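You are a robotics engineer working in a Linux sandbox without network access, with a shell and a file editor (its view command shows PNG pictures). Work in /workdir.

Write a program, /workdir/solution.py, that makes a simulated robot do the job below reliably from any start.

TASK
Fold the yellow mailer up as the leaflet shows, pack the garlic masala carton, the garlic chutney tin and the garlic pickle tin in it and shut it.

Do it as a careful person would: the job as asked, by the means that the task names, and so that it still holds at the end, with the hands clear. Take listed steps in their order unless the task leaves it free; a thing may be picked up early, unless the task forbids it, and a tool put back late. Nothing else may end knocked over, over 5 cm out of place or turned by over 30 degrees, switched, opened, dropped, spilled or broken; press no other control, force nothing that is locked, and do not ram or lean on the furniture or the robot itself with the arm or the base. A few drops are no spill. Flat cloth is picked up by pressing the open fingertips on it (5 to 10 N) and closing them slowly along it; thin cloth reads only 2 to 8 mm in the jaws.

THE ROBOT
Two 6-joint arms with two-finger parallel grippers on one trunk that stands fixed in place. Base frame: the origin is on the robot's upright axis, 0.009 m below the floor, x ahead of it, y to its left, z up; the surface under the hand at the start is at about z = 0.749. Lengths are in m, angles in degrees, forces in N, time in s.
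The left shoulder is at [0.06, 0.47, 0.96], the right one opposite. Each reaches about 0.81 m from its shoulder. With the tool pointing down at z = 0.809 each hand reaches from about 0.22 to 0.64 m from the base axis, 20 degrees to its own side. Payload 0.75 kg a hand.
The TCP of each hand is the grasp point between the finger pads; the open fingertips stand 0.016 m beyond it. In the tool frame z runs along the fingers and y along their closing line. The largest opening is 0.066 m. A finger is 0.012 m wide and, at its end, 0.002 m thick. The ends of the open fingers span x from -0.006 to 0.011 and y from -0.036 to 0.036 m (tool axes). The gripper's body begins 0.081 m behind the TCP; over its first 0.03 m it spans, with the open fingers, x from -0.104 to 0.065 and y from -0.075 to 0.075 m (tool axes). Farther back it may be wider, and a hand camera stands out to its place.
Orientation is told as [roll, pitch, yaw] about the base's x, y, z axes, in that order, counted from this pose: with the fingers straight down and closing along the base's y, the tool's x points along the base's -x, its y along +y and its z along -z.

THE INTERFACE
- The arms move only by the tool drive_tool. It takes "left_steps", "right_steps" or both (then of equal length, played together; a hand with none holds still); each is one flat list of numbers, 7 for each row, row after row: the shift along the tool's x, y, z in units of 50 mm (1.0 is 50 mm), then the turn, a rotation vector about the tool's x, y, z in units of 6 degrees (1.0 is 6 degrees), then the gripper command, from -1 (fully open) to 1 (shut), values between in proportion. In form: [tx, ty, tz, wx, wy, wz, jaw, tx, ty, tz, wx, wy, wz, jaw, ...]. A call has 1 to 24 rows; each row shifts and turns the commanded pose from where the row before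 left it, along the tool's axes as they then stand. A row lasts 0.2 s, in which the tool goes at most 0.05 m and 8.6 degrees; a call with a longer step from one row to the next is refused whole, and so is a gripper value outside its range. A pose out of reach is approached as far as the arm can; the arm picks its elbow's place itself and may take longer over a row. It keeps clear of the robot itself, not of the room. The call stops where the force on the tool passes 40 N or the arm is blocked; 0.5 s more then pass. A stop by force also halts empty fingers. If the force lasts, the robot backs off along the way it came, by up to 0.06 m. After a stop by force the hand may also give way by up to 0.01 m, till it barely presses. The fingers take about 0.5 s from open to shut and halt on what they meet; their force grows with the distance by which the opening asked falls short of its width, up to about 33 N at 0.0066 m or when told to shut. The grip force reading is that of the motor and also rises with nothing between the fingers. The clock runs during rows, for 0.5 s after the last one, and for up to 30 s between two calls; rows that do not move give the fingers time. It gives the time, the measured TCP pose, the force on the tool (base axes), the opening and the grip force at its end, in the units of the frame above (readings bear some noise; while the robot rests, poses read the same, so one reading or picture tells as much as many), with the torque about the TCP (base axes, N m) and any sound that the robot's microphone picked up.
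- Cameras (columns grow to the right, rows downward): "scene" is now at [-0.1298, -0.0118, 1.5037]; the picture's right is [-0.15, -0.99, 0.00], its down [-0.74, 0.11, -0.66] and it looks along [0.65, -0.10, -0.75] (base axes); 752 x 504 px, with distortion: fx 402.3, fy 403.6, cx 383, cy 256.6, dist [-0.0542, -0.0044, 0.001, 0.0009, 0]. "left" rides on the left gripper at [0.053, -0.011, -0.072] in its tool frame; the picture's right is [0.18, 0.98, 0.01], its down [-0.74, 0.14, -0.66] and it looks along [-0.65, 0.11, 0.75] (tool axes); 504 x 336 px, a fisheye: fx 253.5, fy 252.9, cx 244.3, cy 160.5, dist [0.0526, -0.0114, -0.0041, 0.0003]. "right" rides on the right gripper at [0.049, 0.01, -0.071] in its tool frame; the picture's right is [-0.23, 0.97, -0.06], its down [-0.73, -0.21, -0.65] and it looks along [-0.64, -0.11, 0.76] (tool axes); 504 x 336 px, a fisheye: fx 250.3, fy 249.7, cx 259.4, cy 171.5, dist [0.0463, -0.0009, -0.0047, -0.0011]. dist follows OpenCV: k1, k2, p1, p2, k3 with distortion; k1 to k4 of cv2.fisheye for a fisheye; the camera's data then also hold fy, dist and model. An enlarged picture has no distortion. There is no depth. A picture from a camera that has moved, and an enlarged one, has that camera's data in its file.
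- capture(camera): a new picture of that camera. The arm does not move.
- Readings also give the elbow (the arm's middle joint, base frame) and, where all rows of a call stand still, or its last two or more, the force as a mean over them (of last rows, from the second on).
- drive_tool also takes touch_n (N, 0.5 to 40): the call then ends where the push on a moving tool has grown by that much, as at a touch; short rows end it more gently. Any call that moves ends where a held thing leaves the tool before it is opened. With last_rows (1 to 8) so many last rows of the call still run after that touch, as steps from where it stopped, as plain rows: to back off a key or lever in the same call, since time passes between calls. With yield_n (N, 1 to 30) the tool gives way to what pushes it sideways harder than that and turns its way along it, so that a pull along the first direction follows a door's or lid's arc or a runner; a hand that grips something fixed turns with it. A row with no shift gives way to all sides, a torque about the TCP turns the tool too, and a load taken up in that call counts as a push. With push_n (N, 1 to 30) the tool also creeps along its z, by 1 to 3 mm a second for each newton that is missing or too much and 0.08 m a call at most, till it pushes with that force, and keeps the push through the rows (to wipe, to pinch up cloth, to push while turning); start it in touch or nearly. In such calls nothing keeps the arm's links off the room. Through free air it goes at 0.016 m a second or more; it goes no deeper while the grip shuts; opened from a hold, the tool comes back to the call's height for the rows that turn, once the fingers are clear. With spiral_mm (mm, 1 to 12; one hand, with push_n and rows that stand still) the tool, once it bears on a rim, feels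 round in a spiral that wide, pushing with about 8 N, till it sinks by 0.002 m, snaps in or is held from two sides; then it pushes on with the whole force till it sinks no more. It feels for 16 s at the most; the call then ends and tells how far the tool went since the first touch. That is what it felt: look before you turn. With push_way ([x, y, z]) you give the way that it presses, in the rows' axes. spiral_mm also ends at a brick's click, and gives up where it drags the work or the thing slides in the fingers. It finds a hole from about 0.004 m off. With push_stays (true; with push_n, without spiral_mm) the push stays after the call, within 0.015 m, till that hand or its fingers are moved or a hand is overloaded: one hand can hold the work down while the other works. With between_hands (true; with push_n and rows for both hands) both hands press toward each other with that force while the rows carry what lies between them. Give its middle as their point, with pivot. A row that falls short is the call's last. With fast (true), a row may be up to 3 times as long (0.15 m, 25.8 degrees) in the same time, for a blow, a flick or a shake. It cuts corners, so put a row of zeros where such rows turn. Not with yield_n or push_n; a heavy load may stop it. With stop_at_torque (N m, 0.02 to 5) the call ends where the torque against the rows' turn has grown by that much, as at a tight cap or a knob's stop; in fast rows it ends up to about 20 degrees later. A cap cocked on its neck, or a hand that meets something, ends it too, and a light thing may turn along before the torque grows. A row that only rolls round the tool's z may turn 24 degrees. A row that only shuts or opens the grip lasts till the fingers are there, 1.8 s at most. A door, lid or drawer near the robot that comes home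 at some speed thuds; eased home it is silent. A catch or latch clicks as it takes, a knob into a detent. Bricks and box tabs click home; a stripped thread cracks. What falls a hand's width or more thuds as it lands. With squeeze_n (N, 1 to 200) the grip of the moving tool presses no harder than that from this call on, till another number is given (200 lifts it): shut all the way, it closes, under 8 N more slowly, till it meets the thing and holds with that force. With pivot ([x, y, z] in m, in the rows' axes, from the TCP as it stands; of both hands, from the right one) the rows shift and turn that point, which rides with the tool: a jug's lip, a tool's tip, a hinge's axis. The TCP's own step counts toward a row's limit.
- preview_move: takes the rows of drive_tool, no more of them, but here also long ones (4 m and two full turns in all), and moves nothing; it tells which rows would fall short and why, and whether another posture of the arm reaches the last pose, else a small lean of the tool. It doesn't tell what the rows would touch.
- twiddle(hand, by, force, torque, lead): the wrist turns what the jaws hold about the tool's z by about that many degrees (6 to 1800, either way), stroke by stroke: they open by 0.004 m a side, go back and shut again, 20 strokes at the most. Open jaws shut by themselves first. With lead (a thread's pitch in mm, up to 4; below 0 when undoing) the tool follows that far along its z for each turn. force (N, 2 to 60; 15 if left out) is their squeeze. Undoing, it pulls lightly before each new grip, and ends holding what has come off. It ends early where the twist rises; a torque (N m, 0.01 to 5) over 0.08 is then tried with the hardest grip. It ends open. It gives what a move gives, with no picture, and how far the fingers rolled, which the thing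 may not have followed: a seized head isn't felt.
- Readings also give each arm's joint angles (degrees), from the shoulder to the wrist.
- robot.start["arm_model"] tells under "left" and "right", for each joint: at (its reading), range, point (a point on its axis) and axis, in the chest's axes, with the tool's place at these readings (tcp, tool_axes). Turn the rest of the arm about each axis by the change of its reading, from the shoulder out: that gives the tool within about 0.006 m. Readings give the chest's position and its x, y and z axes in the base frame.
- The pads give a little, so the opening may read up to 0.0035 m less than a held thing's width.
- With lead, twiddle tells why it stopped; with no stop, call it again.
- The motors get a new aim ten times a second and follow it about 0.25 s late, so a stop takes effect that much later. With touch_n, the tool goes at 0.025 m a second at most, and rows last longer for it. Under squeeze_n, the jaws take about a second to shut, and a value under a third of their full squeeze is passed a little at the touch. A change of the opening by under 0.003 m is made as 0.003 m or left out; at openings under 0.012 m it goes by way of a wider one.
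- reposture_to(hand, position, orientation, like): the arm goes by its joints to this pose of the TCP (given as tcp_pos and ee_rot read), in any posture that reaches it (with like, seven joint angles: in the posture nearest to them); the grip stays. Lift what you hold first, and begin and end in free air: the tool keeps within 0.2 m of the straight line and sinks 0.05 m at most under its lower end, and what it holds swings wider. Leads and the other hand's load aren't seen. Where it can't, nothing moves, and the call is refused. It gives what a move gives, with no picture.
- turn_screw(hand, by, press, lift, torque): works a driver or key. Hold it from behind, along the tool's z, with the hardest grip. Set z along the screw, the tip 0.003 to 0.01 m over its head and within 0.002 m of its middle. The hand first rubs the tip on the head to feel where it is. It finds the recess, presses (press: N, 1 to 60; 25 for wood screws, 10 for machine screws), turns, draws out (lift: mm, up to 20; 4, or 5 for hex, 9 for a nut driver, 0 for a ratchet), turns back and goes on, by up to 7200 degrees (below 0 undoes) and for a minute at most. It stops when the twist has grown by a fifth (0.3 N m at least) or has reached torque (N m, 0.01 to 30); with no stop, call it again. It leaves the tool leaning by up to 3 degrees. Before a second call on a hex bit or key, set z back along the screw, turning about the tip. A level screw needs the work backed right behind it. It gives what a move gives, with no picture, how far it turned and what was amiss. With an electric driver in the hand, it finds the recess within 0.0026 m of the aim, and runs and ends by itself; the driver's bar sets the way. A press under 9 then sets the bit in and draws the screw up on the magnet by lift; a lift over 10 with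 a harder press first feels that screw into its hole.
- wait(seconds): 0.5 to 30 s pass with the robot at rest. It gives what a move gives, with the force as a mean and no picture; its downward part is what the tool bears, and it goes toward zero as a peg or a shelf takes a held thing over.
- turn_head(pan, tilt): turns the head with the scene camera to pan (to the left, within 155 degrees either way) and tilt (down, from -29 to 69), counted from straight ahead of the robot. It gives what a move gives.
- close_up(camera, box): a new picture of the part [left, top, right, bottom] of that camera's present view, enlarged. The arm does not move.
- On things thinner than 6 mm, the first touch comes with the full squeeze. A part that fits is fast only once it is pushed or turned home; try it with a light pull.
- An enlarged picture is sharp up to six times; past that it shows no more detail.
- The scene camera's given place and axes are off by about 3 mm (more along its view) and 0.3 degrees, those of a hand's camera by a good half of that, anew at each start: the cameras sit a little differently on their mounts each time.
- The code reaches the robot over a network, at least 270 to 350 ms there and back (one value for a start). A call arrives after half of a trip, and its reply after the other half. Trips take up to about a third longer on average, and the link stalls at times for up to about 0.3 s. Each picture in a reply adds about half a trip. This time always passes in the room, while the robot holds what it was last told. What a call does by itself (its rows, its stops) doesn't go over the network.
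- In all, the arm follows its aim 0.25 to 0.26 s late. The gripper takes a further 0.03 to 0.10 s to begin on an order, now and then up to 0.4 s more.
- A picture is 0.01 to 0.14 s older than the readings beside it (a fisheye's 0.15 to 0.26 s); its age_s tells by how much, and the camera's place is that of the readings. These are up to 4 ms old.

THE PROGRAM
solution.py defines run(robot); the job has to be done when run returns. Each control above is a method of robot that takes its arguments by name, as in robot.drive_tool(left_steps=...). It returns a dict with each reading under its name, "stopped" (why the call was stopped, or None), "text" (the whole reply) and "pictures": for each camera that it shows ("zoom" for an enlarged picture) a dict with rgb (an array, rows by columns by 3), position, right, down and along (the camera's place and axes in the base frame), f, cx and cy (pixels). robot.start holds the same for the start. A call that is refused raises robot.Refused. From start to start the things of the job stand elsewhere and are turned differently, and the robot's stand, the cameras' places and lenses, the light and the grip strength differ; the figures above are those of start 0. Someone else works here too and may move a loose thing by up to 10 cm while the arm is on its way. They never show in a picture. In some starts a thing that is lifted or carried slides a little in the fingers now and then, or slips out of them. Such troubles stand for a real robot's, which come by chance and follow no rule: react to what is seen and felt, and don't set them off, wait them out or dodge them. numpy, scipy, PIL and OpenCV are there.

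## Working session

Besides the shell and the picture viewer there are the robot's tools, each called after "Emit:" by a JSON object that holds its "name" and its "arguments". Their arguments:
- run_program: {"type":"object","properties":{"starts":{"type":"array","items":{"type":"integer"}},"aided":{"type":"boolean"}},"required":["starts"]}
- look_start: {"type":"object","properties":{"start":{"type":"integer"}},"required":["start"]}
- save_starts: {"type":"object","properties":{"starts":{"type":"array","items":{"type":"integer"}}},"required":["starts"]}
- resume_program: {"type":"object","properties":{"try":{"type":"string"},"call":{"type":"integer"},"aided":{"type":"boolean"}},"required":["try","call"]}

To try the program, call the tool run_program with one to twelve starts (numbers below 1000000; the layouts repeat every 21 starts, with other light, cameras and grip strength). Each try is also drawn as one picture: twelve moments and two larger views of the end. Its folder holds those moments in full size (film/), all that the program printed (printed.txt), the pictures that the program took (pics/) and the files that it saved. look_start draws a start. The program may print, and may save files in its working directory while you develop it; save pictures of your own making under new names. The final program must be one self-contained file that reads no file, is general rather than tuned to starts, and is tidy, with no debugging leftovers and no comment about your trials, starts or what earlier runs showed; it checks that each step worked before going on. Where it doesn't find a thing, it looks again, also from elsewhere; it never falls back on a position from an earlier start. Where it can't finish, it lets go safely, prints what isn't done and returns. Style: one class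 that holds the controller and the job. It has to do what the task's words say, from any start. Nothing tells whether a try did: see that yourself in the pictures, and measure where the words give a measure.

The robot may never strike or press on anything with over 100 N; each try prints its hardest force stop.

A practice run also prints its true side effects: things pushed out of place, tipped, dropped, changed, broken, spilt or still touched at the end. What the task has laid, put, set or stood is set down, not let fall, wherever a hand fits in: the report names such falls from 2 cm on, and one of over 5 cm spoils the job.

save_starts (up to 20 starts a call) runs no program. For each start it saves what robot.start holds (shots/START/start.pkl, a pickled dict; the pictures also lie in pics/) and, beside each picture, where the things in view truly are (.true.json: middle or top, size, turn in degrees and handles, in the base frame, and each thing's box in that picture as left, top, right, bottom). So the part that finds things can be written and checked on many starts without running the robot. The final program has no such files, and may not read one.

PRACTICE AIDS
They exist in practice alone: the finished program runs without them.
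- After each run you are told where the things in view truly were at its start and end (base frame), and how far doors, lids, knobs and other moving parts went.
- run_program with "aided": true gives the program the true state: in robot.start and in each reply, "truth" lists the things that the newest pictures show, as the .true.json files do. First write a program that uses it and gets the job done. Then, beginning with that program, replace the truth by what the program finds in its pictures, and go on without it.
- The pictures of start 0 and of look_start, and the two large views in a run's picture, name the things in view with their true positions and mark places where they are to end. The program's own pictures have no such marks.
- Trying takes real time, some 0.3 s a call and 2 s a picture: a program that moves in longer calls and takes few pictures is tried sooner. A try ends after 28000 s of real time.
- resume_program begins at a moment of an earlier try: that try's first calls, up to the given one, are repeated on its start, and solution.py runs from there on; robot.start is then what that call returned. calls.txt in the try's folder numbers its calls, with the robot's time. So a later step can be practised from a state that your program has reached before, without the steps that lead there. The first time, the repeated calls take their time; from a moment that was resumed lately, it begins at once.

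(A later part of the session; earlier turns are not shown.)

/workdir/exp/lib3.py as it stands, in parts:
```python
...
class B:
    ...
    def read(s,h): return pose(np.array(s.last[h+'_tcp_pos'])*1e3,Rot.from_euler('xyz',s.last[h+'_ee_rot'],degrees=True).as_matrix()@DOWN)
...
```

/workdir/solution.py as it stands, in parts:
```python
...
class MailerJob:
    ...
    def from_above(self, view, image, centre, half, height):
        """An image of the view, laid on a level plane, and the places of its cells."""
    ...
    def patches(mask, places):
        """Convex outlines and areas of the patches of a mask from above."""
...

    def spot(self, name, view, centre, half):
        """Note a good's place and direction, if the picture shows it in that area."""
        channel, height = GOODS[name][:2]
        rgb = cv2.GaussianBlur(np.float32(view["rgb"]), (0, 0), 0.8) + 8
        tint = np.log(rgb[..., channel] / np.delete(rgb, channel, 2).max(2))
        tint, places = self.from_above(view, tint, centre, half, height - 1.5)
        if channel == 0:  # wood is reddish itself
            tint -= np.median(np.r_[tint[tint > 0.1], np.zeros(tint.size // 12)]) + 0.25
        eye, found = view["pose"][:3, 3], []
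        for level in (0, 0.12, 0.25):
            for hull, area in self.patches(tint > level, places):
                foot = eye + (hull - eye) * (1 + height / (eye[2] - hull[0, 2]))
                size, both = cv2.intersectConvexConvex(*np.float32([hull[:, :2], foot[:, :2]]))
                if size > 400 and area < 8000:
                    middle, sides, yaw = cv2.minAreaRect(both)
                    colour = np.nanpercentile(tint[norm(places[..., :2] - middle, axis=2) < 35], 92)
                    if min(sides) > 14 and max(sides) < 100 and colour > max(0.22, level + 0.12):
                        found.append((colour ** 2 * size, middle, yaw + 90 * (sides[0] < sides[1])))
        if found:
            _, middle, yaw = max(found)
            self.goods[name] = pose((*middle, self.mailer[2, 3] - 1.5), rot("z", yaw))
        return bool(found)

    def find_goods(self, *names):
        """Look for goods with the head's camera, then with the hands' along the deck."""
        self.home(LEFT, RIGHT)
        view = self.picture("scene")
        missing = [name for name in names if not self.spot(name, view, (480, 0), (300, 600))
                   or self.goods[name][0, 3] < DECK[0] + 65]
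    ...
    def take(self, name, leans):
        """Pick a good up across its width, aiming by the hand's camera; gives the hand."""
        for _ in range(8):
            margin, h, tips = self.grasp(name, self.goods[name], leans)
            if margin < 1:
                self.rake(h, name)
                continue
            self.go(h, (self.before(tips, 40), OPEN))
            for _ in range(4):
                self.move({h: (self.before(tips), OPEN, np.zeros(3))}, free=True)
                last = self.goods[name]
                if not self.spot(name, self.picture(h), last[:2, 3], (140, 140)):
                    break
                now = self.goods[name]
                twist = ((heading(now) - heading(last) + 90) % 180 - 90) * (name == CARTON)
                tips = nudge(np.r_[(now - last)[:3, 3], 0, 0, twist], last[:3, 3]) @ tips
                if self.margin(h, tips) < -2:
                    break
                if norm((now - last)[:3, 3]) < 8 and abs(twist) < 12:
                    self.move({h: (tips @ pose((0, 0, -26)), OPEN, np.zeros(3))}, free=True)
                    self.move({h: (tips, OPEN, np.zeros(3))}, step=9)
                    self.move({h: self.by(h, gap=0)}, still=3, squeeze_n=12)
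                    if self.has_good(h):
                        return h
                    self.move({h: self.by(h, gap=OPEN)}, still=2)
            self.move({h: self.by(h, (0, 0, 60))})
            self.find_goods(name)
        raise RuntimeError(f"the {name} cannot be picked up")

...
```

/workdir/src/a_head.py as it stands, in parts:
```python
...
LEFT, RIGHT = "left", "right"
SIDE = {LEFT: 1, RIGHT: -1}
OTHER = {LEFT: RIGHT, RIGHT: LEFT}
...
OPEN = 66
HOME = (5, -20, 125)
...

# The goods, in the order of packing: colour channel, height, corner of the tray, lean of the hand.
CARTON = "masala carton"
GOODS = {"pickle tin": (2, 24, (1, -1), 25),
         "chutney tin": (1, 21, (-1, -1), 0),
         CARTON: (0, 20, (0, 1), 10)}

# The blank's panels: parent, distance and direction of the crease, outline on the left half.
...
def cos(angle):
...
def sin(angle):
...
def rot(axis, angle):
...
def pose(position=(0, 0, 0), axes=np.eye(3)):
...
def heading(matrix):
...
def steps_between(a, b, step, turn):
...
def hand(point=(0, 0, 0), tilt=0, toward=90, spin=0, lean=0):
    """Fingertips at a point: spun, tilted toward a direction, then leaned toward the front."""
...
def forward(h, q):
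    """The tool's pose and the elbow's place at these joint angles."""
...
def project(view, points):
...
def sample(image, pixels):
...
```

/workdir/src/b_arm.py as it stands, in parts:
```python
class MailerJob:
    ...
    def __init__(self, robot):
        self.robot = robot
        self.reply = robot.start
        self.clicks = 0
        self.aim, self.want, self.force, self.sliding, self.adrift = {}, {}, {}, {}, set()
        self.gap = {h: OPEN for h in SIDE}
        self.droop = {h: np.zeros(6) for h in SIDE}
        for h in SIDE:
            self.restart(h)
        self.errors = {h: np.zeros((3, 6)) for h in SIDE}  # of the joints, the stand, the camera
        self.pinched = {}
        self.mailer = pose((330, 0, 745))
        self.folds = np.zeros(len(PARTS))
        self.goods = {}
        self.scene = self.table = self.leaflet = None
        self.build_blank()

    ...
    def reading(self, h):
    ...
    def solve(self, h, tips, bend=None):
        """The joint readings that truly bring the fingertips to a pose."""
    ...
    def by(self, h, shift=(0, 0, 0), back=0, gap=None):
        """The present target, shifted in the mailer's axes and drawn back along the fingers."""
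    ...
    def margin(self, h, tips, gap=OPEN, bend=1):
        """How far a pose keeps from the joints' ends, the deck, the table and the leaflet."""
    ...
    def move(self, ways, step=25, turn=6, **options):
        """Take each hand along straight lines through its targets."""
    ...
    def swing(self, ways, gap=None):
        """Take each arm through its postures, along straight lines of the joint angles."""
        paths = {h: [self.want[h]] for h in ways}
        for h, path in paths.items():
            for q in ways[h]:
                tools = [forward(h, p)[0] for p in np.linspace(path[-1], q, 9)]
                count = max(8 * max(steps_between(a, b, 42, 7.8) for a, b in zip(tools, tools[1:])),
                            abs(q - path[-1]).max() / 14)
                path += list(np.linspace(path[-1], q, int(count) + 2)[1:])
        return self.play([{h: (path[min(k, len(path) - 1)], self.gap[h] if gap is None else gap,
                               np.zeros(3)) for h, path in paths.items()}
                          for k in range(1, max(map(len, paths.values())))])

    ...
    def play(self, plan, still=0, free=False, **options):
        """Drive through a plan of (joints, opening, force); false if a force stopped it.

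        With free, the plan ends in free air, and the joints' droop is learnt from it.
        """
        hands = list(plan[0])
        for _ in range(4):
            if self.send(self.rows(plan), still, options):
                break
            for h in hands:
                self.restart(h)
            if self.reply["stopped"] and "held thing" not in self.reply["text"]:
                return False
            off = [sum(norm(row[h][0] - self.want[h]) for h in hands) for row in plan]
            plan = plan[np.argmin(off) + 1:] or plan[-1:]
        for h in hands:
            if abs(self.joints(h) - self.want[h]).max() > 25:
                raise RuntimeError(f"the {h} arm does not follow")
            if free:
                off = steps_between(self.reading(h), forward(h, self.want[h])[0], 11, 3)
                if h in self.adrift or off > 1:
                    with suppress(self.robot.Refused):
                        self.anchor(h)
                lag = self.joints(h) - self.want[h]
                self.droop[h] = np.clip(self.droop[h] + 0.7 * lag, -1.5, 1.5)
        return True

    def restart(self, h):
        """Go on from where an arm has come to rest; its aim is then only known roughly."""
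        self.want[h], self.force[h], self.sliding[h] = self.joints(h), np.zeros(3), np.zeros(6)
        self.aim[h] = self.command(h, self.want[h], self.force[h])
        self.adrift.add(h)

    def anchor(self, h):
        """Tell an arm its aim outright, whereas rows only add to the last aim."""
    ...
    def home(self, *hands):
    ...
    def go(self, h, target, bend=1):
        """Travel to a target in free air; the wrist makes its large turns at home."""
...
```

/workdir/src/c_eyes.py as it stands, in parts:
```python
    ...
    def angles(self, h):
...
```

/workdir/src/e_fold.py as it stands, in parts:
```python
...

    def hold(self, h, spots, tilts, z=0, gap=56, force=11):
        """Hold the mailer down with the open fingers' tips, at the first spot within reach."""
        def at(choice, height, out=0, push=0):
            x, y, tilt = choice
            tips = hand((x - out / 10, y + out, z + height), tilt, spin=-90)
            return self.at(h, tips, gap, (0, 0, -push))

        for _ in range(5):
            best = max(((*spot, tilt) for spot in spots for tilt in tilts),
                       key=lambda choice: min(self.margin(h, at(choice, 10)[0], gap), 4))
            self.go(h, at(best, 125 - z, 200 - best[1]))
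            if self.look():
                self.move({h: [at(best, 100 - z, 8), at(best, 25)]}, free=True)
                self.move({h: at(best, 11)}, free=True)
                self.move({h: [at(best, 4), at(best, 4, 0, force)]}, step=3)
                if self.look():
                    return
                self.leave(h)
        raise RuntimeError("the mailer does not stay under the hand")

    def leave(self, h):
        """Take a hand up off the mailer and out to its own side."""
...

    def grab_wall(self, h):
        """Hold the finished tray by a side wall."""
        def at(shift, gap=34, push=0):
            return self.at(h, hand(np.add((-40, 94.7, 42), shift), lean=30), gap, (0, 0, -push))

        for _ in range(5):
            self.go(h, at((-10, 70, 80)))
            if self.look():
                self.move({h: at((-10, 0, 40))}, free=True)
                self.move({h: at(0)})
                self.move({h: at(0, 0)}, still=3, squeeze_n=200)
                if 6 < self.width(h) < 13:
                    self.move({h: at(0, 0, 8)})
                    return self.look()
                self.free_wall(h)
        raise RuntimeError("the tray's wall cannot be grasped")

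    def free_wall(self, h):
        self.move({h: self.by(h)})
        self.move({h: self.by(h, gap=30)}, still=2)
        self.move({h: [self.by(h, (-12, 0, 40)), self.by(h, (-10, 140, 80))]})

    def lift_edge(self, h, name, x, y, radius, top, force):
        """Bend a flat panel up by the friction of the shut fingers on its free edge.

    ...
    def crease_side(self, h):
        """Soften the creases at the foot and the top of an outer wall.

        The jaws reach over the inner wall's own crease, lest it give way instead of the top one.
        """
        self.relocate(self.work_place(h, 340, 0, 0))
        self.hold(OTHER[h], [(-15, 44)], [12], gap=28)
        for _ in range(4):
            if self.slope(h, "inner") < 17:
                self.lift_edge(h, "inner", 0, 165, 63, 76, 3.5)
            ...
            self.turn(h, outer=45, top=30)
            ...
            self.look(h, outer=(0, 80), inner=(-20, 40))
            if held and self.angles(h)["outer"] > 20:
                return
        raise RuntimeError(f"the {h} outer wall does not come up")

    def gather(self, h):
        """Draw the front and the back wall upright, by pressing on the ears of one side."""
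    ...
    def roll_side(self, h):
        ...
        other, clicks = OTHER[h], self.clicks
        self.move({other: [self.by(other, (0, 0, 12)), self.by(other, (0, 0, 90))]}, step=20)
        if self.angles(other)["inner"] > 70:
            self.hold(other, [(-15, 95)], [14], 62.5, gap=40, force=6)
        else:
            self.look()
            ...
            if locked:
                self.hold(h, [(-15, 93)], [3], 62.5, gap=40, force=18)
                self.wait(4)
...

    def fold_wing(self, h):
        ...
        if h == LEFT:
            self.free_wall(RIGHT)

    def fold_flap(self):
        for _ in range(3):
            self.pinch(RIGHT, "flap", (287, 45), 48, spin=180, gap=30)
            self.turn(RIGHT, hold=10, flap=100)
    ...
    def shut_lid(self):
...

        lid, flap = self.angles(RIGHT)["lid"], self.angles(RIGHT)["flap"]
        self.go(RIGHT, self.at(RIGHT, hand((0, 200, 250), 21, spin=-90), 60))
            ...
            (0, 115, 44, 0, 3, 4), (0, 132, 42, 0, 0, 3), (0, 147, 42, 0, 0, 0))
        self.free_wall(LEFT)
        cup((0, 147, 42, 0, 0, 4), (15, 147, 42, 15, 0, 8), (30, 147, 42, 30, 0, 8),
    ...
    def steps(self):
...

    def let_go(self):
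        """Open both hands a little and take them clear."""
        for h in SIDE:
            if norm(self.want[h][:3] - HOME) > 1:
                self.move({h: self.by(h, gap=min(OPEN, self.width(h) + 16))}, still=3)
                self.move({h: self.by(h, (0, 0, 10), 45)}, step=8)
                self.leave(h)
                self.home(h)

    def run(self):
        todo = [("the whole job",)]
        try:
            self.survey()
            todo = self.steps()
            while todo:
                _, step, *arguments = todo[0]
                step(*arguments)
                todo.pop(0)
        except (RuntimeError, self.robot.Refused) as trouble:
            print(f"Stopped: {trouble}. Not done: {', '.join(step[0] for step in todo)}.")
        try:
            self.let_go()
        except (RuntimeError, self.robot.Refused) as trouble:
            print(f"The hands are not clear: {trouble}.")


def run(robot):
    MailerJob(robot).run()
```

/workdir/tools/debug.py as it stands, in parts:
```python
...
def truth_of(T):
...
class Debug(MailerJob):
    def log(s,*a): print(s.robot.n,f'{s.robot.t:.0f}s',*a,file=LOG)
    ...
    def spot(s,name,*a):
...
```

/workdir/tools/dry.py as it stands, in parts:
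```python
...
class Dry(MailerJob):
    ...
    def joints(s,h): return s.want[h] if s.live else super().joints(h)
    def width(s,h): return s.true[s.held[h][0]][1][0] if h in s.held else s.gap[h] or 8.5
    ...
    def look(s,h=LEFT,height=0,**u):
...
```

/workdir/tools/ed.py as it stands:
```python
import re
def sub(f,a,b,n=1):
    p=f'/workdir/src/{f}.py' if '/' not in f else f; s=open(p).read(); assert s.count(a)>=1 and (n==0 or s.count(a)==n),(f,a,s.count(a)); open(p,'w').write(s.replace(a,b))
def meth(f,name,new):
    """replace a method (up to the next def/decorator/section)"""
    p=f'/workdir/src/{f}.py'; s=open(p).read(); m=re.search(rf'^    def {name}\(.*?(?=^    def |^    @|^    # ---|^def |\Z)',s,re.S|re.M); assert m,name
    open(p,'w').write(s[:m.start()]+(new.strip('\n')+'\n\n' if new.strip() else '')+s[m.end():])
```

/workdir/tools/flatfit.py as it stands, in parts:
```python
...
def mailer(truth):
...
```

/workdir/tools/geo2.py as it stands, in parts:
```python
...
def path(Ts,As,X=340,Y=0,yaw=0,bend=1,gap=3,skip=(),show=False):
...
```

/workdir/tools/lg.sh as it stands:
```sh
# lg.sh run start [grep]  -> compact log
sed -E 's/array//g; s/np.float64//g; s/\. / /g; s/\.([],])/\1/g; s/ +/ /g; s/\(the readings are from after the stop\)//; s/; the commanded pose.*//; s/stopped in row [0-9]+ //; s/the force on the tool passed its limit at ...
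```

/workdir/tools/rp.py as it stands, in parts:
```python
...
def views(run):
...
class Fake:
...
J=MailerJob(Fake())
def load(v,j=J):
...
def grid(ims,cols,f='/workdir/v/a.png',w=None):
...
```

View /workdir/v/a.png

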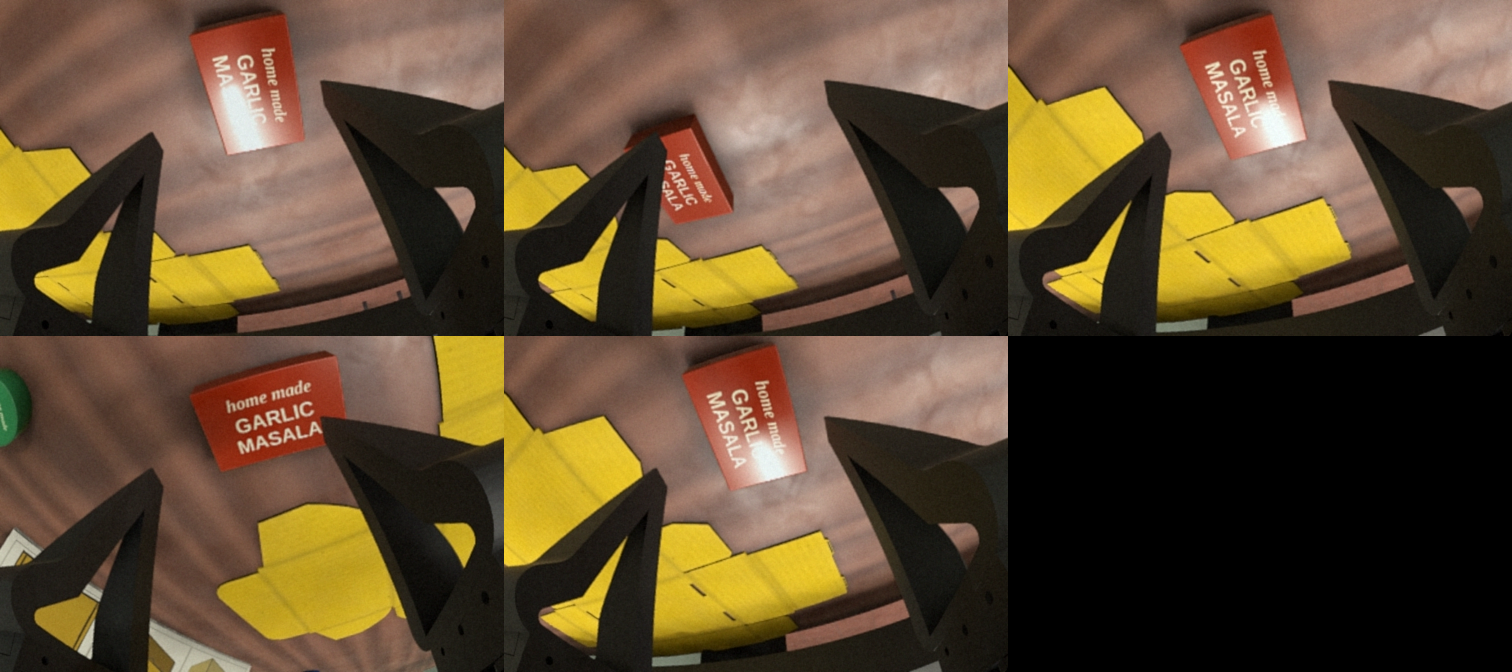

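```bash
cd /workdir && export OMP_NUM_THREADS=1; for s in 21 22 27 28 29 30 31; do W=130 bash tools/lg.sh 060 $s 'ANCHOR' | sed "s/^/$s: /"; done; python - <<'EOF'
exec(open('/workdir/tools/rp.py').read())
for s in (28,22,21):
  for v in views(f'060_start{s}'):
    if 'roll_side:26.hold' in v['where']:
        st=v['state']; h=min(SIDE,key=lambda h:abs(st['gap'][h]-40)+abs(st['want'][h][0]-50)/100)
        print(s,v['n'],h,st['want'][h],np.delete(st['reply'][h+'_joint angles'],2)-st['want'][h],st['droop'][h])
print([j['range'] for j in Fake.start['arm_model']['left']['joints']] if 'joints' in Fake.start['arm_model']['left'] else Fake.start['arm_model']['left'].keys())
EOF
grep -h "^50[1259] " runs/060_start22/log.txt | cut -c150-260
```

```text
21: 429 979s ANCHOR pack:7.take:9 left [-1.8 2.1 -18.3 0.6 1.2 -0.1] [-3.3 2.3 -20.7 0.7 1.4 -0.1]
21: 543 1250s ANCHOR shut_lid:9 right [-0.7 0.3 -12.6 -1.5 1.6 -0.6] [-1.6 0 -11.9 -1.5 1.6 -0.7]
22: 522 1120s ANCHOR fold_wing:2.grab_wall:8 right [-1.7 -1.1 -4.3 -0.4 0.2 0.2] [-1.5 0.1 -4.5 -0.1 0.3 0 ]
27: 112 178s ANCHOR set_aside:33 right [-2.3 -1.1 -10.9 -0.2 1 -0.1] [-2.4 -0.9 -10.9 -0.2 1 -0 ]
27: 513 1114s ANCHOR pack:7.take:19 right [-3.9 -4.5 -12.3 -0.1 0.9 -0 ] [-6.1 -4.8 -17.3 -0.1 1.3 -0 ]
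27: 520 1129s ANCHOR pack:7.stow:18 right [3.6 1.4 11.6 0.9 -0.5 -0.1] [3.6 1.4 11.4 0.9 -0.6 -0.1]
28: 401 913s ANCHOR roll_side:26.hold:13 right [12.8 1.4 15.5 1.3 -2.5 -1.7] [13.6 1.5 15.1 1.5 -2.6 -1.7]
28: 432 971s ANCHOR pack:7.take:9 right [-3 4 -0.6 0.8 0.7 0.3] [-8.5 7.9 -14.4 0.1 1.8 1 ]
28 326 left [ 44.5  11.5 110.2   2.1  57.4 -54.4] [-0.5 -0.2  0.5  0.  -0.2 -0.5] [-0.   0.1  0.2  0.3 -0.3 -0.5]
28 330 left [ 54.1  30.5  92.3   1.6  55.8 -43. ] [ 0.2  0.1  0.2 -0.  -0.3  0.2] [-0.2  0.2 -0.1 -0.1  0.  -0.4]
28 398 right [ 47.1  10.  112.4   2.1  57.  -41.6] [-0.1 -0.3 -0.5 -1.3  0.6  1.2] [-0.1  0.5  0.1  1.5 -0.3 -1.5]
28 403 right [ 53.7  28.6  90.9   0.8  55.8 -32.7] [-0. -0.  0. -0. -0. -0.] [-0.8 -0.8 -0.5 -0.7 -0.4  0.5]
22 355 right [ 48.5   8.9 116.8   1.7  49.2 -43.6] [ 0.4  0.5  0.   0.   0.5 -0.1] [ 0.1 -0.3 -0.1 -0.1 -0.3  0.3]
22 359 right [ 56.6  29.   97.6   1.2  48.  -34.5] [ 0.   0.1  0.1  0.3 -0.1 -0.4] [ 0.4  0.4 -0.4 -0.4  0.1  0.4]
22 427 left [ 45.8  10.6 113.7   5.7  53.1 -44.5] [ 0.5 -0.2  0.5  1.4  0.3 -1.3] [-0.4 -0.1 -0.2 -1.5 -0.1  1.4]
22 431 left [ 55.1  30.2  94.9   5.2  51.9 -33.6] [ 0.2  0.1  0.3 -0.5 -0.2  0.5] [ 0.1  0.1 -0.1 -0.2  0.3 -0.2]
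21 323 right [ 41.5  11.7 108.    7.4  59.6 -48.7] [-0.1 -0.3  0.3  0.7  0.4 -0.9] [-0.   0.  -0.1 -0.5 -0.2  0.4]
21 327 right [ 50.6  30.6  90.    7.   58.3 -39.3] [ 0.5 -0.2  0.8 -0.8 -0.7  0.7] [ 0.2  0.2 -0.3 -0.2  0.3  0.1]
21 395 left [ 46.9   9.2 112.2   0.5  54.9 -42. ] [ 0.3  0.2 -0.4 -1.1  0.7  1.3] [-0.2 -0.2  0.2  1.3 -0.2 -1.3]
21 399 left [ 54.7  30.   91.9   0.2  54.2 -33.9] [-0.   0.1  0.1  0.2 -0.3 -0.2] [ 0.1 -0.2  0.1 -0.1  0.4  0.1]
dict_keys(['at', 'range', 'point', 'axis', 'slides', 'tcp', 'tool_axes'])
 robot's body; short by 0.006 m and 0.0 degrees)
 robot's body; short by 0.014 m and 1.0 degrees)
e robot's body; short by 0.015 m and 1.0 degrees)
e robot's body; short by 0.01 m and 1.0 degrees)
```

```bash
cd /workdir && export OMP_NUM_THREADS=1
python - <<'EOF'
exec(open('/workdir/tools/rp.py').read())
for s,rng in ((21,(399,450)),(21,(520,560)),(27,(495,525)),(28,(375,403))):
  for v in views(f'060_start{s}'):
    if rng[0]<=v['n']<=rng[1]:
        st=v['state']; h='left' if rng[0]==399 else 'right'
        print(s,v['n'],v['where'][:30].ljust(30),st['want'][h].round(),(np.delete(st['reply'][h+'_joint angles'],2)-st['want'][h])[[0,1,2,4]],st['droop'][h][[0,1,2,4]],st['sliding'][h][:3])
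EOF
```

```text
21 399 roll_side:26.hold:15.look:11   [ 55.  30.  92.   0.  54. -34.] [-0.   0.1  0.1 -0.3] [ 0.1 -0.2  0.1  0.4] [1. 1. 1.]
21 403 roll_side:29.look:11           [ 45.   6. 113.   1.  57. -44.] [ 0.1 -0.2  0.1 -0.1] [ 0.1 -0.2  0.1  0.4] [-1. -1.  1.]
21 405 pack:3.find_goods:3            [  5. -20. 125.   1.  57. -44.] [ 0.4 -0.4  0.2  0.5] [ 0.1 -0.2  0.1  0.4] [-1. -1.  1.]
21 408 pack:7.take:11                 [  5. -20. 125.   1.  57. -44.] [ 0.4 -0.4  0.3  0.5] [ 0.1 -0.2  0.1  0.4] [-1. -1.  1.]
21 414 pack:7.stow:10.look:11         [  5. -20. 125.   1.  57. -44.] [ 0.4 -0.4  0.3  0.5] [ 0.1 -0.2  0.1  0.4] [-1. -1.  1.]
21 422 pack:7.stow:25.look:11         [  5. -20. 125.   1.  57. -44.] [ 0.4 -0.4  0.3  0.5] [ 0.1 -0.2  0.1  0.4] [-1. -1.  1.]
21 424 pack:3.find_goods:3            [  5. -20. 125.   1.  57. -44.] [ 0.4 -0.4  0.3  0.5] [ 0.1 -0.2  0.1  0.4] [-1. -1.  1.]
21 425 pack:3.find_goods:3            [  5. -20. 125.   1.  57. -44.] [ 0.4 -0.4  0.3  0.5] [ 0.1 -0.2  0.1  0.4] [-1. -1.  1.]
21 430 pack:7.take:11                 [  18.   63.   30.   -2.   86. -103.] [-0.1  1.6  0.9 -1. ] [ 0.   0.9  0.6 -0.2] [0.9 0.4 1. ]
21 436 pack:7.stow:10.look:11         [  39.    4.  126.   -2.   48. -139.] [-0.3 -0.9 -1.3  1.4] [ 0.2  0.5  1.5 -1.2] [ 1. -1.  1.]
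21 444 pack:7.stow:25.look:11         [  49.    1.  111.   -2.   66. -128.] [-0.  -0.4  0.  -0. ] [ 0.2  0.2  0.8 -0.6] [-1. -1.  1.]
21 446 pack:3.find_goods:3            [   5.  -20.  125.   -2.   66. -128.] [-0.5 -0.5 -0.3  0.4] [ 0.2  0.2  0.8 -0.6] [-1. -1.  1.]
21 447 pack:3.find_goods:3            [   5.  -20.  125.   -2.   66. -128.] [-0.5 -0.5 -0.3  0.4] [ 0.2  0.2  0.8 -0.6] [-1. -1.  1.]
21 450 pack:7.take:11                 [   5.  -20.  125.   -2.   66. -128.] [-0.5 -0.5 -0.3  0.4] [ 0.2  0.2  0.8 -0.6] [-1. -1.  1.]
21 524 fold_wing:8.look:11            [34. 25. 67.  5. 91. 24.] [-0.5  0.1  0.   0.3] [ 0.2  0.3  0.  -0.2] [-1. -1.  1.]
21 538 fold_flap:6.look:11            [ 27.  -5. 123.  94.  37.  14.] [ 0.1  0.   0.2 -0.4] [ 0.1  0.5  0.  -0.2] [-1. -1. -1.]
21 557 shut_lid:22.look:11            [ 28.   9. 111.  26.  59. -85.] [-0.   0.7 -0.6  0.1] [-0.  -0.4  0.9 -0.8] [-1. -1.  1.]
21 558 shut_lid:22.look:9             [ 28.   9. 111.  26.  59. -85.] [-0.   0.7 -0.6  0.1] [-0.  -0.4  0.9 -0.8] [-1. -1.  1.]
21 559 shut_lid:22.look:11            [ 28.   9. 111.  26.  59. -85.] [-0.   0.7 -0.6  0.1] [-0.  -0.4  0.9 -0.8] [-1. -1.  1.]
21 560 shut_lid:22.look:9             [ 28.   9. 111.  26.  59. -85.] [-0.   0.7 -0.6  0.1] [-0.  -0.4  0.9 -0.8] [-1. -1.  1.]
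27 495 pack:6.set_aside:39.find_goods [   5.  -20.  125.   -5.   53. -168.] [ 0.6  0.   0.3 -0.2] [-0.1  0.7 -0.4  0.1] [-1. -1.  1.]
27 498 pack:6.set_aside:21.take:11    [  13.   48.   62.   -7.   48. -162.] [ 0.2 -0.4  0.   0.1] [ 0.   0.4 -0.4  0.2] [0.8 1.  1. ]
27 508 pack:6.set_aside:39.find_goods [   5.  -20.  125.   -5.   53. -168.] [ 0.2 -0.3 -0.4  0.4] [ 0.   0.4  0.4 -0.3] [-1. -1.  1.]
27 511 pack:7.take:11                 [  12.   62.   33.   -4.   73. -165.] [ 0.2  1.1 -2.6  1.4] [ 0.2  1.2 -1.4  0.7] [0.8 1.  1. ]
27 518 pack:7.stow:10.look:11         [  46.   -0.  136.  -13.   36. -122.] [ 0.4 -1.4 -0.1  0.2] [-0.1  1.5  0.2 -0.2] [ 1. -1.  1.]
28 375 roll_side:5.hold:11.look:11    [ 52.  -3. 133. -20.  33.  70.] [ 0.1  0.1  0.6 -0.7] [-0.4  0.2  0.1 -0.3] [-1. -1.  1.]
28 379 roll_side:5.hold:15.look:11    [ 52.  -3. 133. -20.  33.  70.] [ 0.1  0.1  0.6 -0.7] [-0.4  0.2  0.1 -0.3] [-1. -1.  1.]
28 398 roll_side:26.hold:11.look:11   [ 47.  10. 112.   2.  57. -42.] [-0.1 -0.3 -0.5  0.6] [-0.1  0.5  0.1 -0.3] [ 1.  1. -1.]
28 403 roll_side:26.hold:15.look:11   [ 54.  29.  91.   1.  56. -33.] [-0. -0.  0. -0.] [-0.8 -0.8 -0.5 -0.4] [0. 0. 0.]
```

```bash
cd /workdir && export OMP_NUM_THREADS=1
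cat > tools/spots.py <<'EOF'
"""spots.py runs-glob [limit]: replay spot() on the hand pictures of take() against the truth"""
exec(open('/workdir/tools/rp.py').read())
import copy
CACHE='/tmp/spots.pkl'; C=pickle.load(open(CACHE,'rb')) if os.path.exists(CACHE) else {}
for d in sorted(glob.glob('/workdir/runs/'+sys.argv[1])):
    r=os.path.basename(d)
    if r in C or not os.path.exists(d+'/views.pkl'): continue
    N={int(m[1]):m[2] for m in re.finditer(r'^(\d+) \S+ spot \S*take:\d+ (\w+ \w+)',open(d+'/log.txt').read(),re.M)}
    C[r]=[(v,N[v['n']]) for v in views(r) if v['n'] in N and v['truth']]
pickle.dump(C,open(CACHE,'wb')); E=[]
for r,L in C.items():
    for v,name in L:
        G=truth_of(v['truth'])[2].get(name)
        if G is None: continue
        view=load(v); ok=J.spot(name,view,J.goods[name][:2,3],(140,140)); g=J.goods[name]
        e=np.r_[g[:2,3]-G[:2],((heading(g)-G[3]+90)%180-90)*(name==CARTON)]; E.append(e)
        if not ok or abs(e).max()>float((sys.argv+[8])[2]): print(r,v['n'],name,ok,e)
print(len(E),np.sqrt(np.mean(np.square(E),0)))
EOF
python tools/spots.py '0[56][0235]_*' ; python - <<'EOF'
import pickle,numpy as np
L=pickle.load(open('/workdir/tools/layouts.pkl','rb'))
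for n in L[0]['goods']:
    S=np.array([L[i]['goods'][n][1] for i in range(20)]); print(n,S.min(0),S.max(0))
EOF
grep -h ' look .* False' runs/06*/log.txt runs/053*/log.txt | cut -c1-110
```

```text
pickle tin [44. 44.] [52. 52.]
chutney tin [48. 48.] [56. 56.]
masala carton [45. 70.] [52. 81.]
174 357s look raise_wall:31 False met0.93 M[355.7   4.5 750.7   4.7] err[-1.3  0.5 -0.3 -0.3] b79 f86 Lbe-6 Rb
561 1296s look shut_lid:22 False met0.59 M[356.4 -11.6 750.7  13.3] err[ 0.4 -0.6 -0.3  0.3] b90 f89 l93(91) k
612 1352s look shut_lid:22 False met0.53 M[342.6  -6.3 736.8  14. ] err[-0.4 -1.3  3.8  0. ] b90 f89 l104 k90 
636 1420s look shut_lid:22 False met0.58 M[350.6  -5.8 739.6  14.7] err[0.6 2.2 0.6 0.7] b90 f89 l93 k90 Lw88 
576 1321s look shut_lid:22 False met0.57 M[345.5  -3.7 749.8  14.9] err[ 0.5  1.3  4.8 -0.1] b90 f89 l94(91) k
591 1373s look shut_lid:22 False met0.58 M[343.2  -9.4 741.8  14.2] err[ 1.2 -6.4 -2.2  0.2] b90 f89 l93(91) k
490 1110s look fold_wing:1.relocate:17 False met0.71 M[343.3 -11.1 736.4  -3.7] err[-7.7  6.9  3.4  0.3] b90 f
594 1386s look shut_lid:22 False met0.60 M[346.8  -7.  736.4  13.7] err[-7.2  7.   3.4 -0.3] b90 f89 l99 k90 L
4 4s look survey:3.find_blank:8 False met0.99 M[275.7  26.3 732.   30.4] err[-2.3  3.3 -0.  -0.6] 
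126 233s look raise_wall:31 False met0.91 M[410.9 -69.3 736.4  27.2] err[ 6.9 -2.3  0.4  0.2] b84 Lbe3
113 217s look raise_wall:31 False met0.97 M[411.5  69.6 736.8 -26.4] err[ 3.5 -0.4  3.8 -0.4] b83 Rbe4Traceback (most recent call last):
  File "/workdir/tools/spots.py", line 15, in <module>
    view=load(v); ok=J.spot(name,view,J.goods[name][:2,3],(140,140)); g=J.goods[name]
                                      ~~~~~~~~~~~~~^^^^^^
TypeError: tuple indices must be integers or slices, not tuple
```

```bash
cd /workdir && export OMP_NUM_THREADS=1; rm /tmp/spots.pkl; python tools/spots.py '05[235]_*' >/dev/null; python tools/spots.py '060_*' 5; python - <<'EOF'
exec(open('/workdir/tools/rp.py').read())
v=[v for v in views('060_start23') if v['n']==89][0]; view=load(v)
rgb = cv2.GaussianBlur(np.float32(view["rgb"]), (0, 0), 0.8)
for p in [(215,40),(235,90),(245,105),(250,115),(262,130),(228,150),(290,135),(260,170),(300,160),(330,60),(150,100)]: print(p,rgb[p[1],p[0]].round(),end='; ')
V=[[v for v in views(f'060_start{s}') if 'shut_lid' in v['where']][0] for s in (21,22,27,28,29,31)]
grid([cv2.imread(v['file']) for v in V],3,w=400)
EOF
```

```text
052_start3 454 masala carton True [-6.3 -1.2  0.4]
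053_start11 65 pickle tin True [-3.2  8.6 -0. ]
053_start11 78 chutney tin True [-0.8 10.  -0. ]
053_start11 84 chutney tin False [37.2 96.  -0. ]
053_start11 90 chutney tin True [-1.1 10.7 -0. ]
053_start11 104 masala carton True [-1.6  6.7 -0. ]
053_start14 73 pickle tin True [-3.5  6.  -0. ]
053_start14 86 chutney tin True [-5.9  4.8 -0. ]
053_start4 65 chutney tin True [ 6.5 -0.4  0. ]
053_start4 78 masala carton True [ 7.5 -2.1 -0.1]
053_start4 379 pickle tin True [ 4.2 -5.5  0. ]
053_start4 400 chutney tin True [ 6.5 -0.   0. ]
053_start4 420 masala carton True [ 8.3 -1.9  0. ]
053_start5 65 chutney tin True [ 5.5 -3.6 -0. ]
060_start23 81 masala carton True [ 4.9 -5.5 -1.2]
060_start23 89 masala carton True [ 16.8  -6.9 -89.9]
060_start23 97 masala carton True [14.8 -6.8 88.7]
060_start27 107 masala carton True [1.  5.5 0.8]
060_start27 485 masala carton True [1.5 5.5 0.4]
060_start27 498 masala carton True [1.  5.2 0.2]
060_start27 511 masala carton True [2.3 5.8 0.1]
060_start30 81 masala carton True [ 0.4 -6.1  0.1]
060_start30 424 pickle tin True [ 1.2 -8.5  0. ]
060_start30 466 masala carton True [-1.9 -6.6  0.1]
060_start31 67 pickle tin True [-8.2 10.7 -0. ]
060_start31 80 chutney tin True [-8.4  9.6  0. ]
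060_start31 419 pickle tin True [-7.6 10.3 -0. ]
060_start31 439 chutney tin True [-8.1  9.9  0. ]
060_start31 459 masala carton True [-8.6  7.4  0.4]
67 [ 6.4 12.7 15.4]
(215, 40) [145.  54.  35.]; (235, 90) [219. 187. 160.]; (245, 105) [210. 164. 147.]; (250, 115) [234. 223. 213.]; (262, 130) [242. 251. 248.]; (228, 150) [195. 119. 100.]; (290, 135) [235. 208. 195.]; (260, 170) [158. 129. 119.]; (300, 160) [183. 157. 142.]; (330, 60) [158. 129. 117.]; (150, 100) [159. 120. 102.]; 
```

View /workdir/v/a.png

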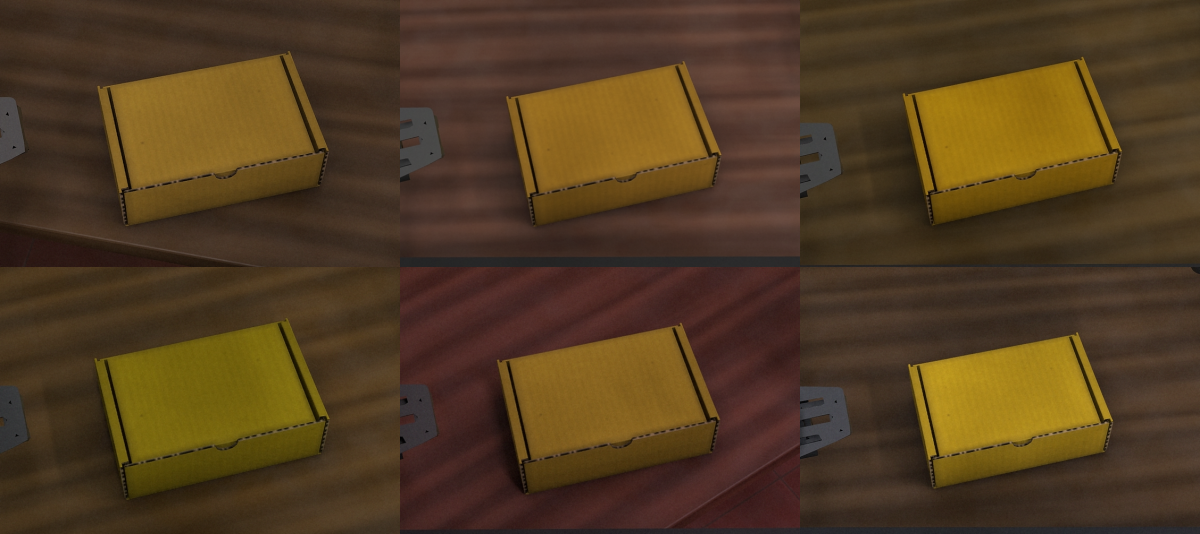

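```bash
cd /workdir && export OMP_NUM_THREADS=1 && cp -r src /tmp/src_060 && cat > /tmp/e.py <<'EOF'
exec(open('/workdir/tools/ed.py').read())
# arms
sub('b_arm','''            if abs(self.joints(h) - self.want[h]).max() > 25:
                raise RuntimeError(f"the {h} arm does not follow")
            if free:
                off = steps_between(self.reading(h), forward(h, self.want[h])[0], 11, 3)
                if h in self.adrift or off > 1:
                    with suppress(self.robot.Refused):
                        self.anchor(h)
                lag = self.joints(h) - self.want[h]
                self.droop[h] = np.clip(self.droop[h] + 0.7 * lag, -1.5, 1.5)
''','''            lag = self.joints(h) - self.want[h]
            if abs(lag).max() > 25:
                raise RuntimeError(f"the {h} arm does not follow")
            if free:
                lag[3::2] *= sin(self.want[h][4]) ** 2
                self.droop[h] = np.clip(self.droop[h] + 0.7 * np.clip(lag, -1, 1), -1.5, 1.5)
                if abs(lag[:3]).max() > 1.2:
                    self.adrift.add(h)
''')
sub('b_arm','''        for h, path in paths.items():
            for q in ways[h]:
''','''        for h, path in paths.items():
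            if h in self.adrift:
                with suppress(self.robot.Refused):
                    self.anchor(h)
            for q in ways[h]:
''')
sub('b_arm','''        self.pinched = {}
''','''        self.pinched, self.on_wall = {}, None
''')
# goods
sub('a_head','''# The goods, in the order of packing: colour channel, height, corner of the tray, lean of the hand.
CARTON = "masala carton"
GOODS = {"pickle tin": (2, 24, (1, -1), 25),
         "chutney tin": (1, 21, (-1, -1), 0),
         CARTON: (0, 20, (0, 1), 10)}
''','''# The goods in the order of packing: colour channel, rough size, corner of the tray, hand's lean.
CARTON = "masala carton"
GOODS = {"pickle tin": (2, (48, 48, 24), (1, -1), 25),
         "chutney tin": (1, (52, 52, 21), (-1, -1), 0),
         CARTON: (0, (48, 75, 20), (0, 1), 10)}
''')
meth('d_goods','spot','''
    def spot(self, name, view, centre, half):
        """Note a good's place and direction, if the picture shows it in that area."""
        channel, (*size, height) = GOODS[name][:2]
        rgb = cv2.GaussianBlur(np.float32(view["rgb"]), (0, 0), 0.8) + 8
        own, places = self.from_above(view, rgb[..., channel], centre, half, height - 1.5)
        tint = np.log(own / sample(np.delete(rgb, channel, 2).max(2), project(view, places)))
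        if channel == 0:  # wood is reddish itself
            tint -= np.median(np.r_[tint[tint > 0.1], np.zeros(tint.size // 12)]) + 0.25
        eye, found = view["pose"][:3, 3], []
        for level, glare in ((0, np.inf), (0.12, np.inf), (0.25, np.inf), (0, 215), (0, 195)):
            for hull, area in self.patches((tint > level) | (own > glare), places):
                foot = eye + (hull - eye) * (1 + height / (eye[2] - hull[0, 2]))
                top, both = cv2.intersectConvexConvex(*np.float32([hull[:, :2], foot[:, :2]]))
                if top > 400 and area < 8000:
                    middle, sides, yaw = cv2.minAreaRect(both)
                    colour = np.nanpercentile(tint[norm(places[..., :2] - middle, axis=2) < 35], 92)
                    if min(sides) > 14 and max(sides) < 100 and colour > max(0.22, level + 0.12):
                        doubt = 20 + abs(np.sort(sides) - size).sum() + 8 * (glare < np.inf)
                        found.append((colour ** 2 / doubt, middle, sides, yaw))
        if found:
            _, middle, sides, yaw = max(found)
            across = sides[0] < sides[1]
            if max(sides) < 1.25 * min(sides) and name in self.goods:
                across = cos(2 * (yaw - heading(self.goods[name]))) < 0
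            self.goods[name] = pose((*middle, self.mailer[2, 3] - 1.5), rot("z", yaw + 90 * across))
        return bool(found)
''')
sub('d_goods','''                if self.margin(h, tips) < -2:
                    break
''','''                if self.margin(h, tips) < -2 or abs(self.solve(h, tips) - self.want[h]).max() > 70:
                    break
''')
sub('d_goods','''(tips, OPEN, np.zeros(3))}, step=9)''','''(tips, OPEN, np.zeros(3))}, step=9, free=True)''')
# folds
sub('e_fold','z=0, gap=56, force=11):','z=0, gap=56, force=11, spin=-90):')
sub('e_fold','z + height), tilt, spin=-90)','z + height), tilt, spin=spin)')
sub('e_fold','[(-15, 44)], [12], gap=28)','[(-14, 42)], [12], gap=28, spin=-135)')
sub('e_fold','[(-15, 95)], [14]','[(-25, 95)], [14]')
sub('e_fold','[(-15, 93)], [3], 62.5, gap=40, force=18','[(-25, 93)], [1], 62.5, gap=40, force=19')
meth('e_fold','grab_wall','''
    def grab_wall(self, h):
        """Hold the finished tray by a side wall, leaning as far off the lid as the deck allows."""
        def at(shift, gap=34, push=0):
            return self.at(h, hand(np.add((-40, 94.7, 42), shift), lean=lean), gap, (0, 0, -push))

        for _ in range(6):
            if self.on_wall == h:
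                return self.look()
            for lean in range(30, 0, -4):
                if self.margin(h, at(0)[0], 0, straight=-99) > 4:
                    break
            self.go(h, at((-10, 70, 80)))
            if self.look():
                self.move({h: at((-10, 0, 40))}, free=True)
                self.move({h: at(0)})
                self.move({h: at(0, 0)}, still=3, squeeze_n=200)
                self.on_wall = h
                if 6 < self.width(h) < 13:
                    self.move({h: at(0, 0, 8)})
                else:
                    self.free_wall()
        raise RuntimeError("the tray's wall cannot be grasped")
''')
sub('e_fold','''    def free_wall(self, h):
''','''    def free_wall(self):
        h, self.on_wall = self.on_wall, None
''')
sub('e_fold','self.free_wall(h)','self.free_wall()'); sub('e_fold','self.free_wall(RIGHT)','self.free_wall()'); sub('e_fold','self.free_wall(LEFT)','self.free_wall()')
sub('e_fold',', 0, straight=-99) > 4',', 0) > 4')
sub('e_fold','''    def fold_flap(self):
''','''    def fold_flap(self):
        self.grab_wall(LEFT)
''')
sub('e_fold','''        lid, flap = self.angles(RIGHT)["lid"]''','''        self.grab_wall(LEFT)
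        lid, flap = self.angles(RIGHT)["lid"]''')
sub('e_fold','''        self.move({other: [self.by(other, (0, 0, 12)), self.by(other, (0, 0, 90))]}, step=20)
''','')
sub('e_fold','''            if held and self.angles(h)["outer"] > 20:
                return
''','''            if held and self.angles(h)["outer"] > 20:
                return self.leave(OTHER[h])
''')
sub('e_fold','''            self.look()
            self.gather(other)
''','''            self.go(other, self.at(other, hand((-15, 200, 125), 5, spin=-90), 60))
            self.look()
            self.gather(other)
''')
meth('e_fold','let_go','''
    def let_go(self):
        """Open both hands a little and take them clear."""
        self.on_wall = None
        for h in SIDE:
            if norm(self.joints(h)[:3] - HOME) > 5:
                if abs(self.joints(h) - self.want[h]).max() > 10:
                    self.restart(h)
                self.move({h: self.by(h, gap=min(OPEN, self.width(h) + 16))}, still=3)
                self.move({h: self.by(h, (0, 0, 10), 45)}, step=8)
                self.leave(h)
                self.home(h)
''')
meth('e_fold','run','''
    def run(self):
        """Do the steps in their order; one that fails is begun anew with the hands clear."""
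        todo, troubles = [("the whole job", self.survey)], 0
        while todo and troubles < 3:
            name, step, *arguments = todo[0]
            try:
                step(*arguments)
                todo = self.steps() if step == self.survey else todo[1:]
            except (RuntimeError, self.robot.Refused) as trouble:
                print(f"Trouble with {name}: {trouble}.")
                troubles += 1
                with suppress(RuntimeError, self.robot.Refused):
                    self.let_go()
        if todo:
            print(f"Not done: {', '.join(step[0] for step in todo)}.")
        try:
            self.let_go()
        except (RuntimeError, self.robot.Refused) as trouble:
            print(f"The hands are not clear: {trouble}.")
''')
EOF
python /tmp/e.py && python tools/spots.py '060_*' 11 && python tools/dry.py "[3]" card | tr '|' '\n' | tail -n +8; tail -8 src/e_fold.py
```

```text
053_start11 84 chutney tin False [37.2 96.  -0. ]
67 [ 5.7 12.7  0.3]
 fold_ears.turn hands 20,r cam-lfront -1,r cam-rfront_ear -1,r d405-rwing 0,r d405-llid 1,l cam-lfront -1,l cam-lfront_ear -1,l d405-lwing 0,l d405-llid 1 
 fold_ears.release r cam-lfront 1,r cam-rfront_ear 0,r d405-rwing 0,l cam-lfront 1,l cam-lfront_ear -1,l d405-lwing 0 
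 roll_side.gather r rail-rwing 0 
 roll_side l sing 11,l rail-linner 0,hands 20,r sing 11,r rail-rinner 0,r d405-llid 2,r d405-rwing 0 
 roll_side.close_wall l fing-louter -1,l fing-linner -1,r fing-router -1,r fing-rinner -1 
 roll_side.close_wall.rock l fing-louter -1,l fing-linner -1,l fing-lfront_ear -1,l fing-ltop -1,r fing-router -1,r fing-rinner -1,r fing-rfront_ear -1,r fing-rtop -1 
 roll_side.leave r rail-rwing 3 
 fold_wing.turn l rail-lflap 3,r rail-lflap 3 
 shut_lid.cup r fing-llid -1,r cam-lflap 2,r sing 10 
 shut_lid r sing 11
            print(f"Not done: {', '.join(step[0] for step in todo)}.")
        try:
            self.let_go()
        except (RuntimeError, self.robot.Refused) as trouble:
            print(f"The hands are not clear: {trouble}.")

def run(robot):
    MailerJob(robot).run()
```

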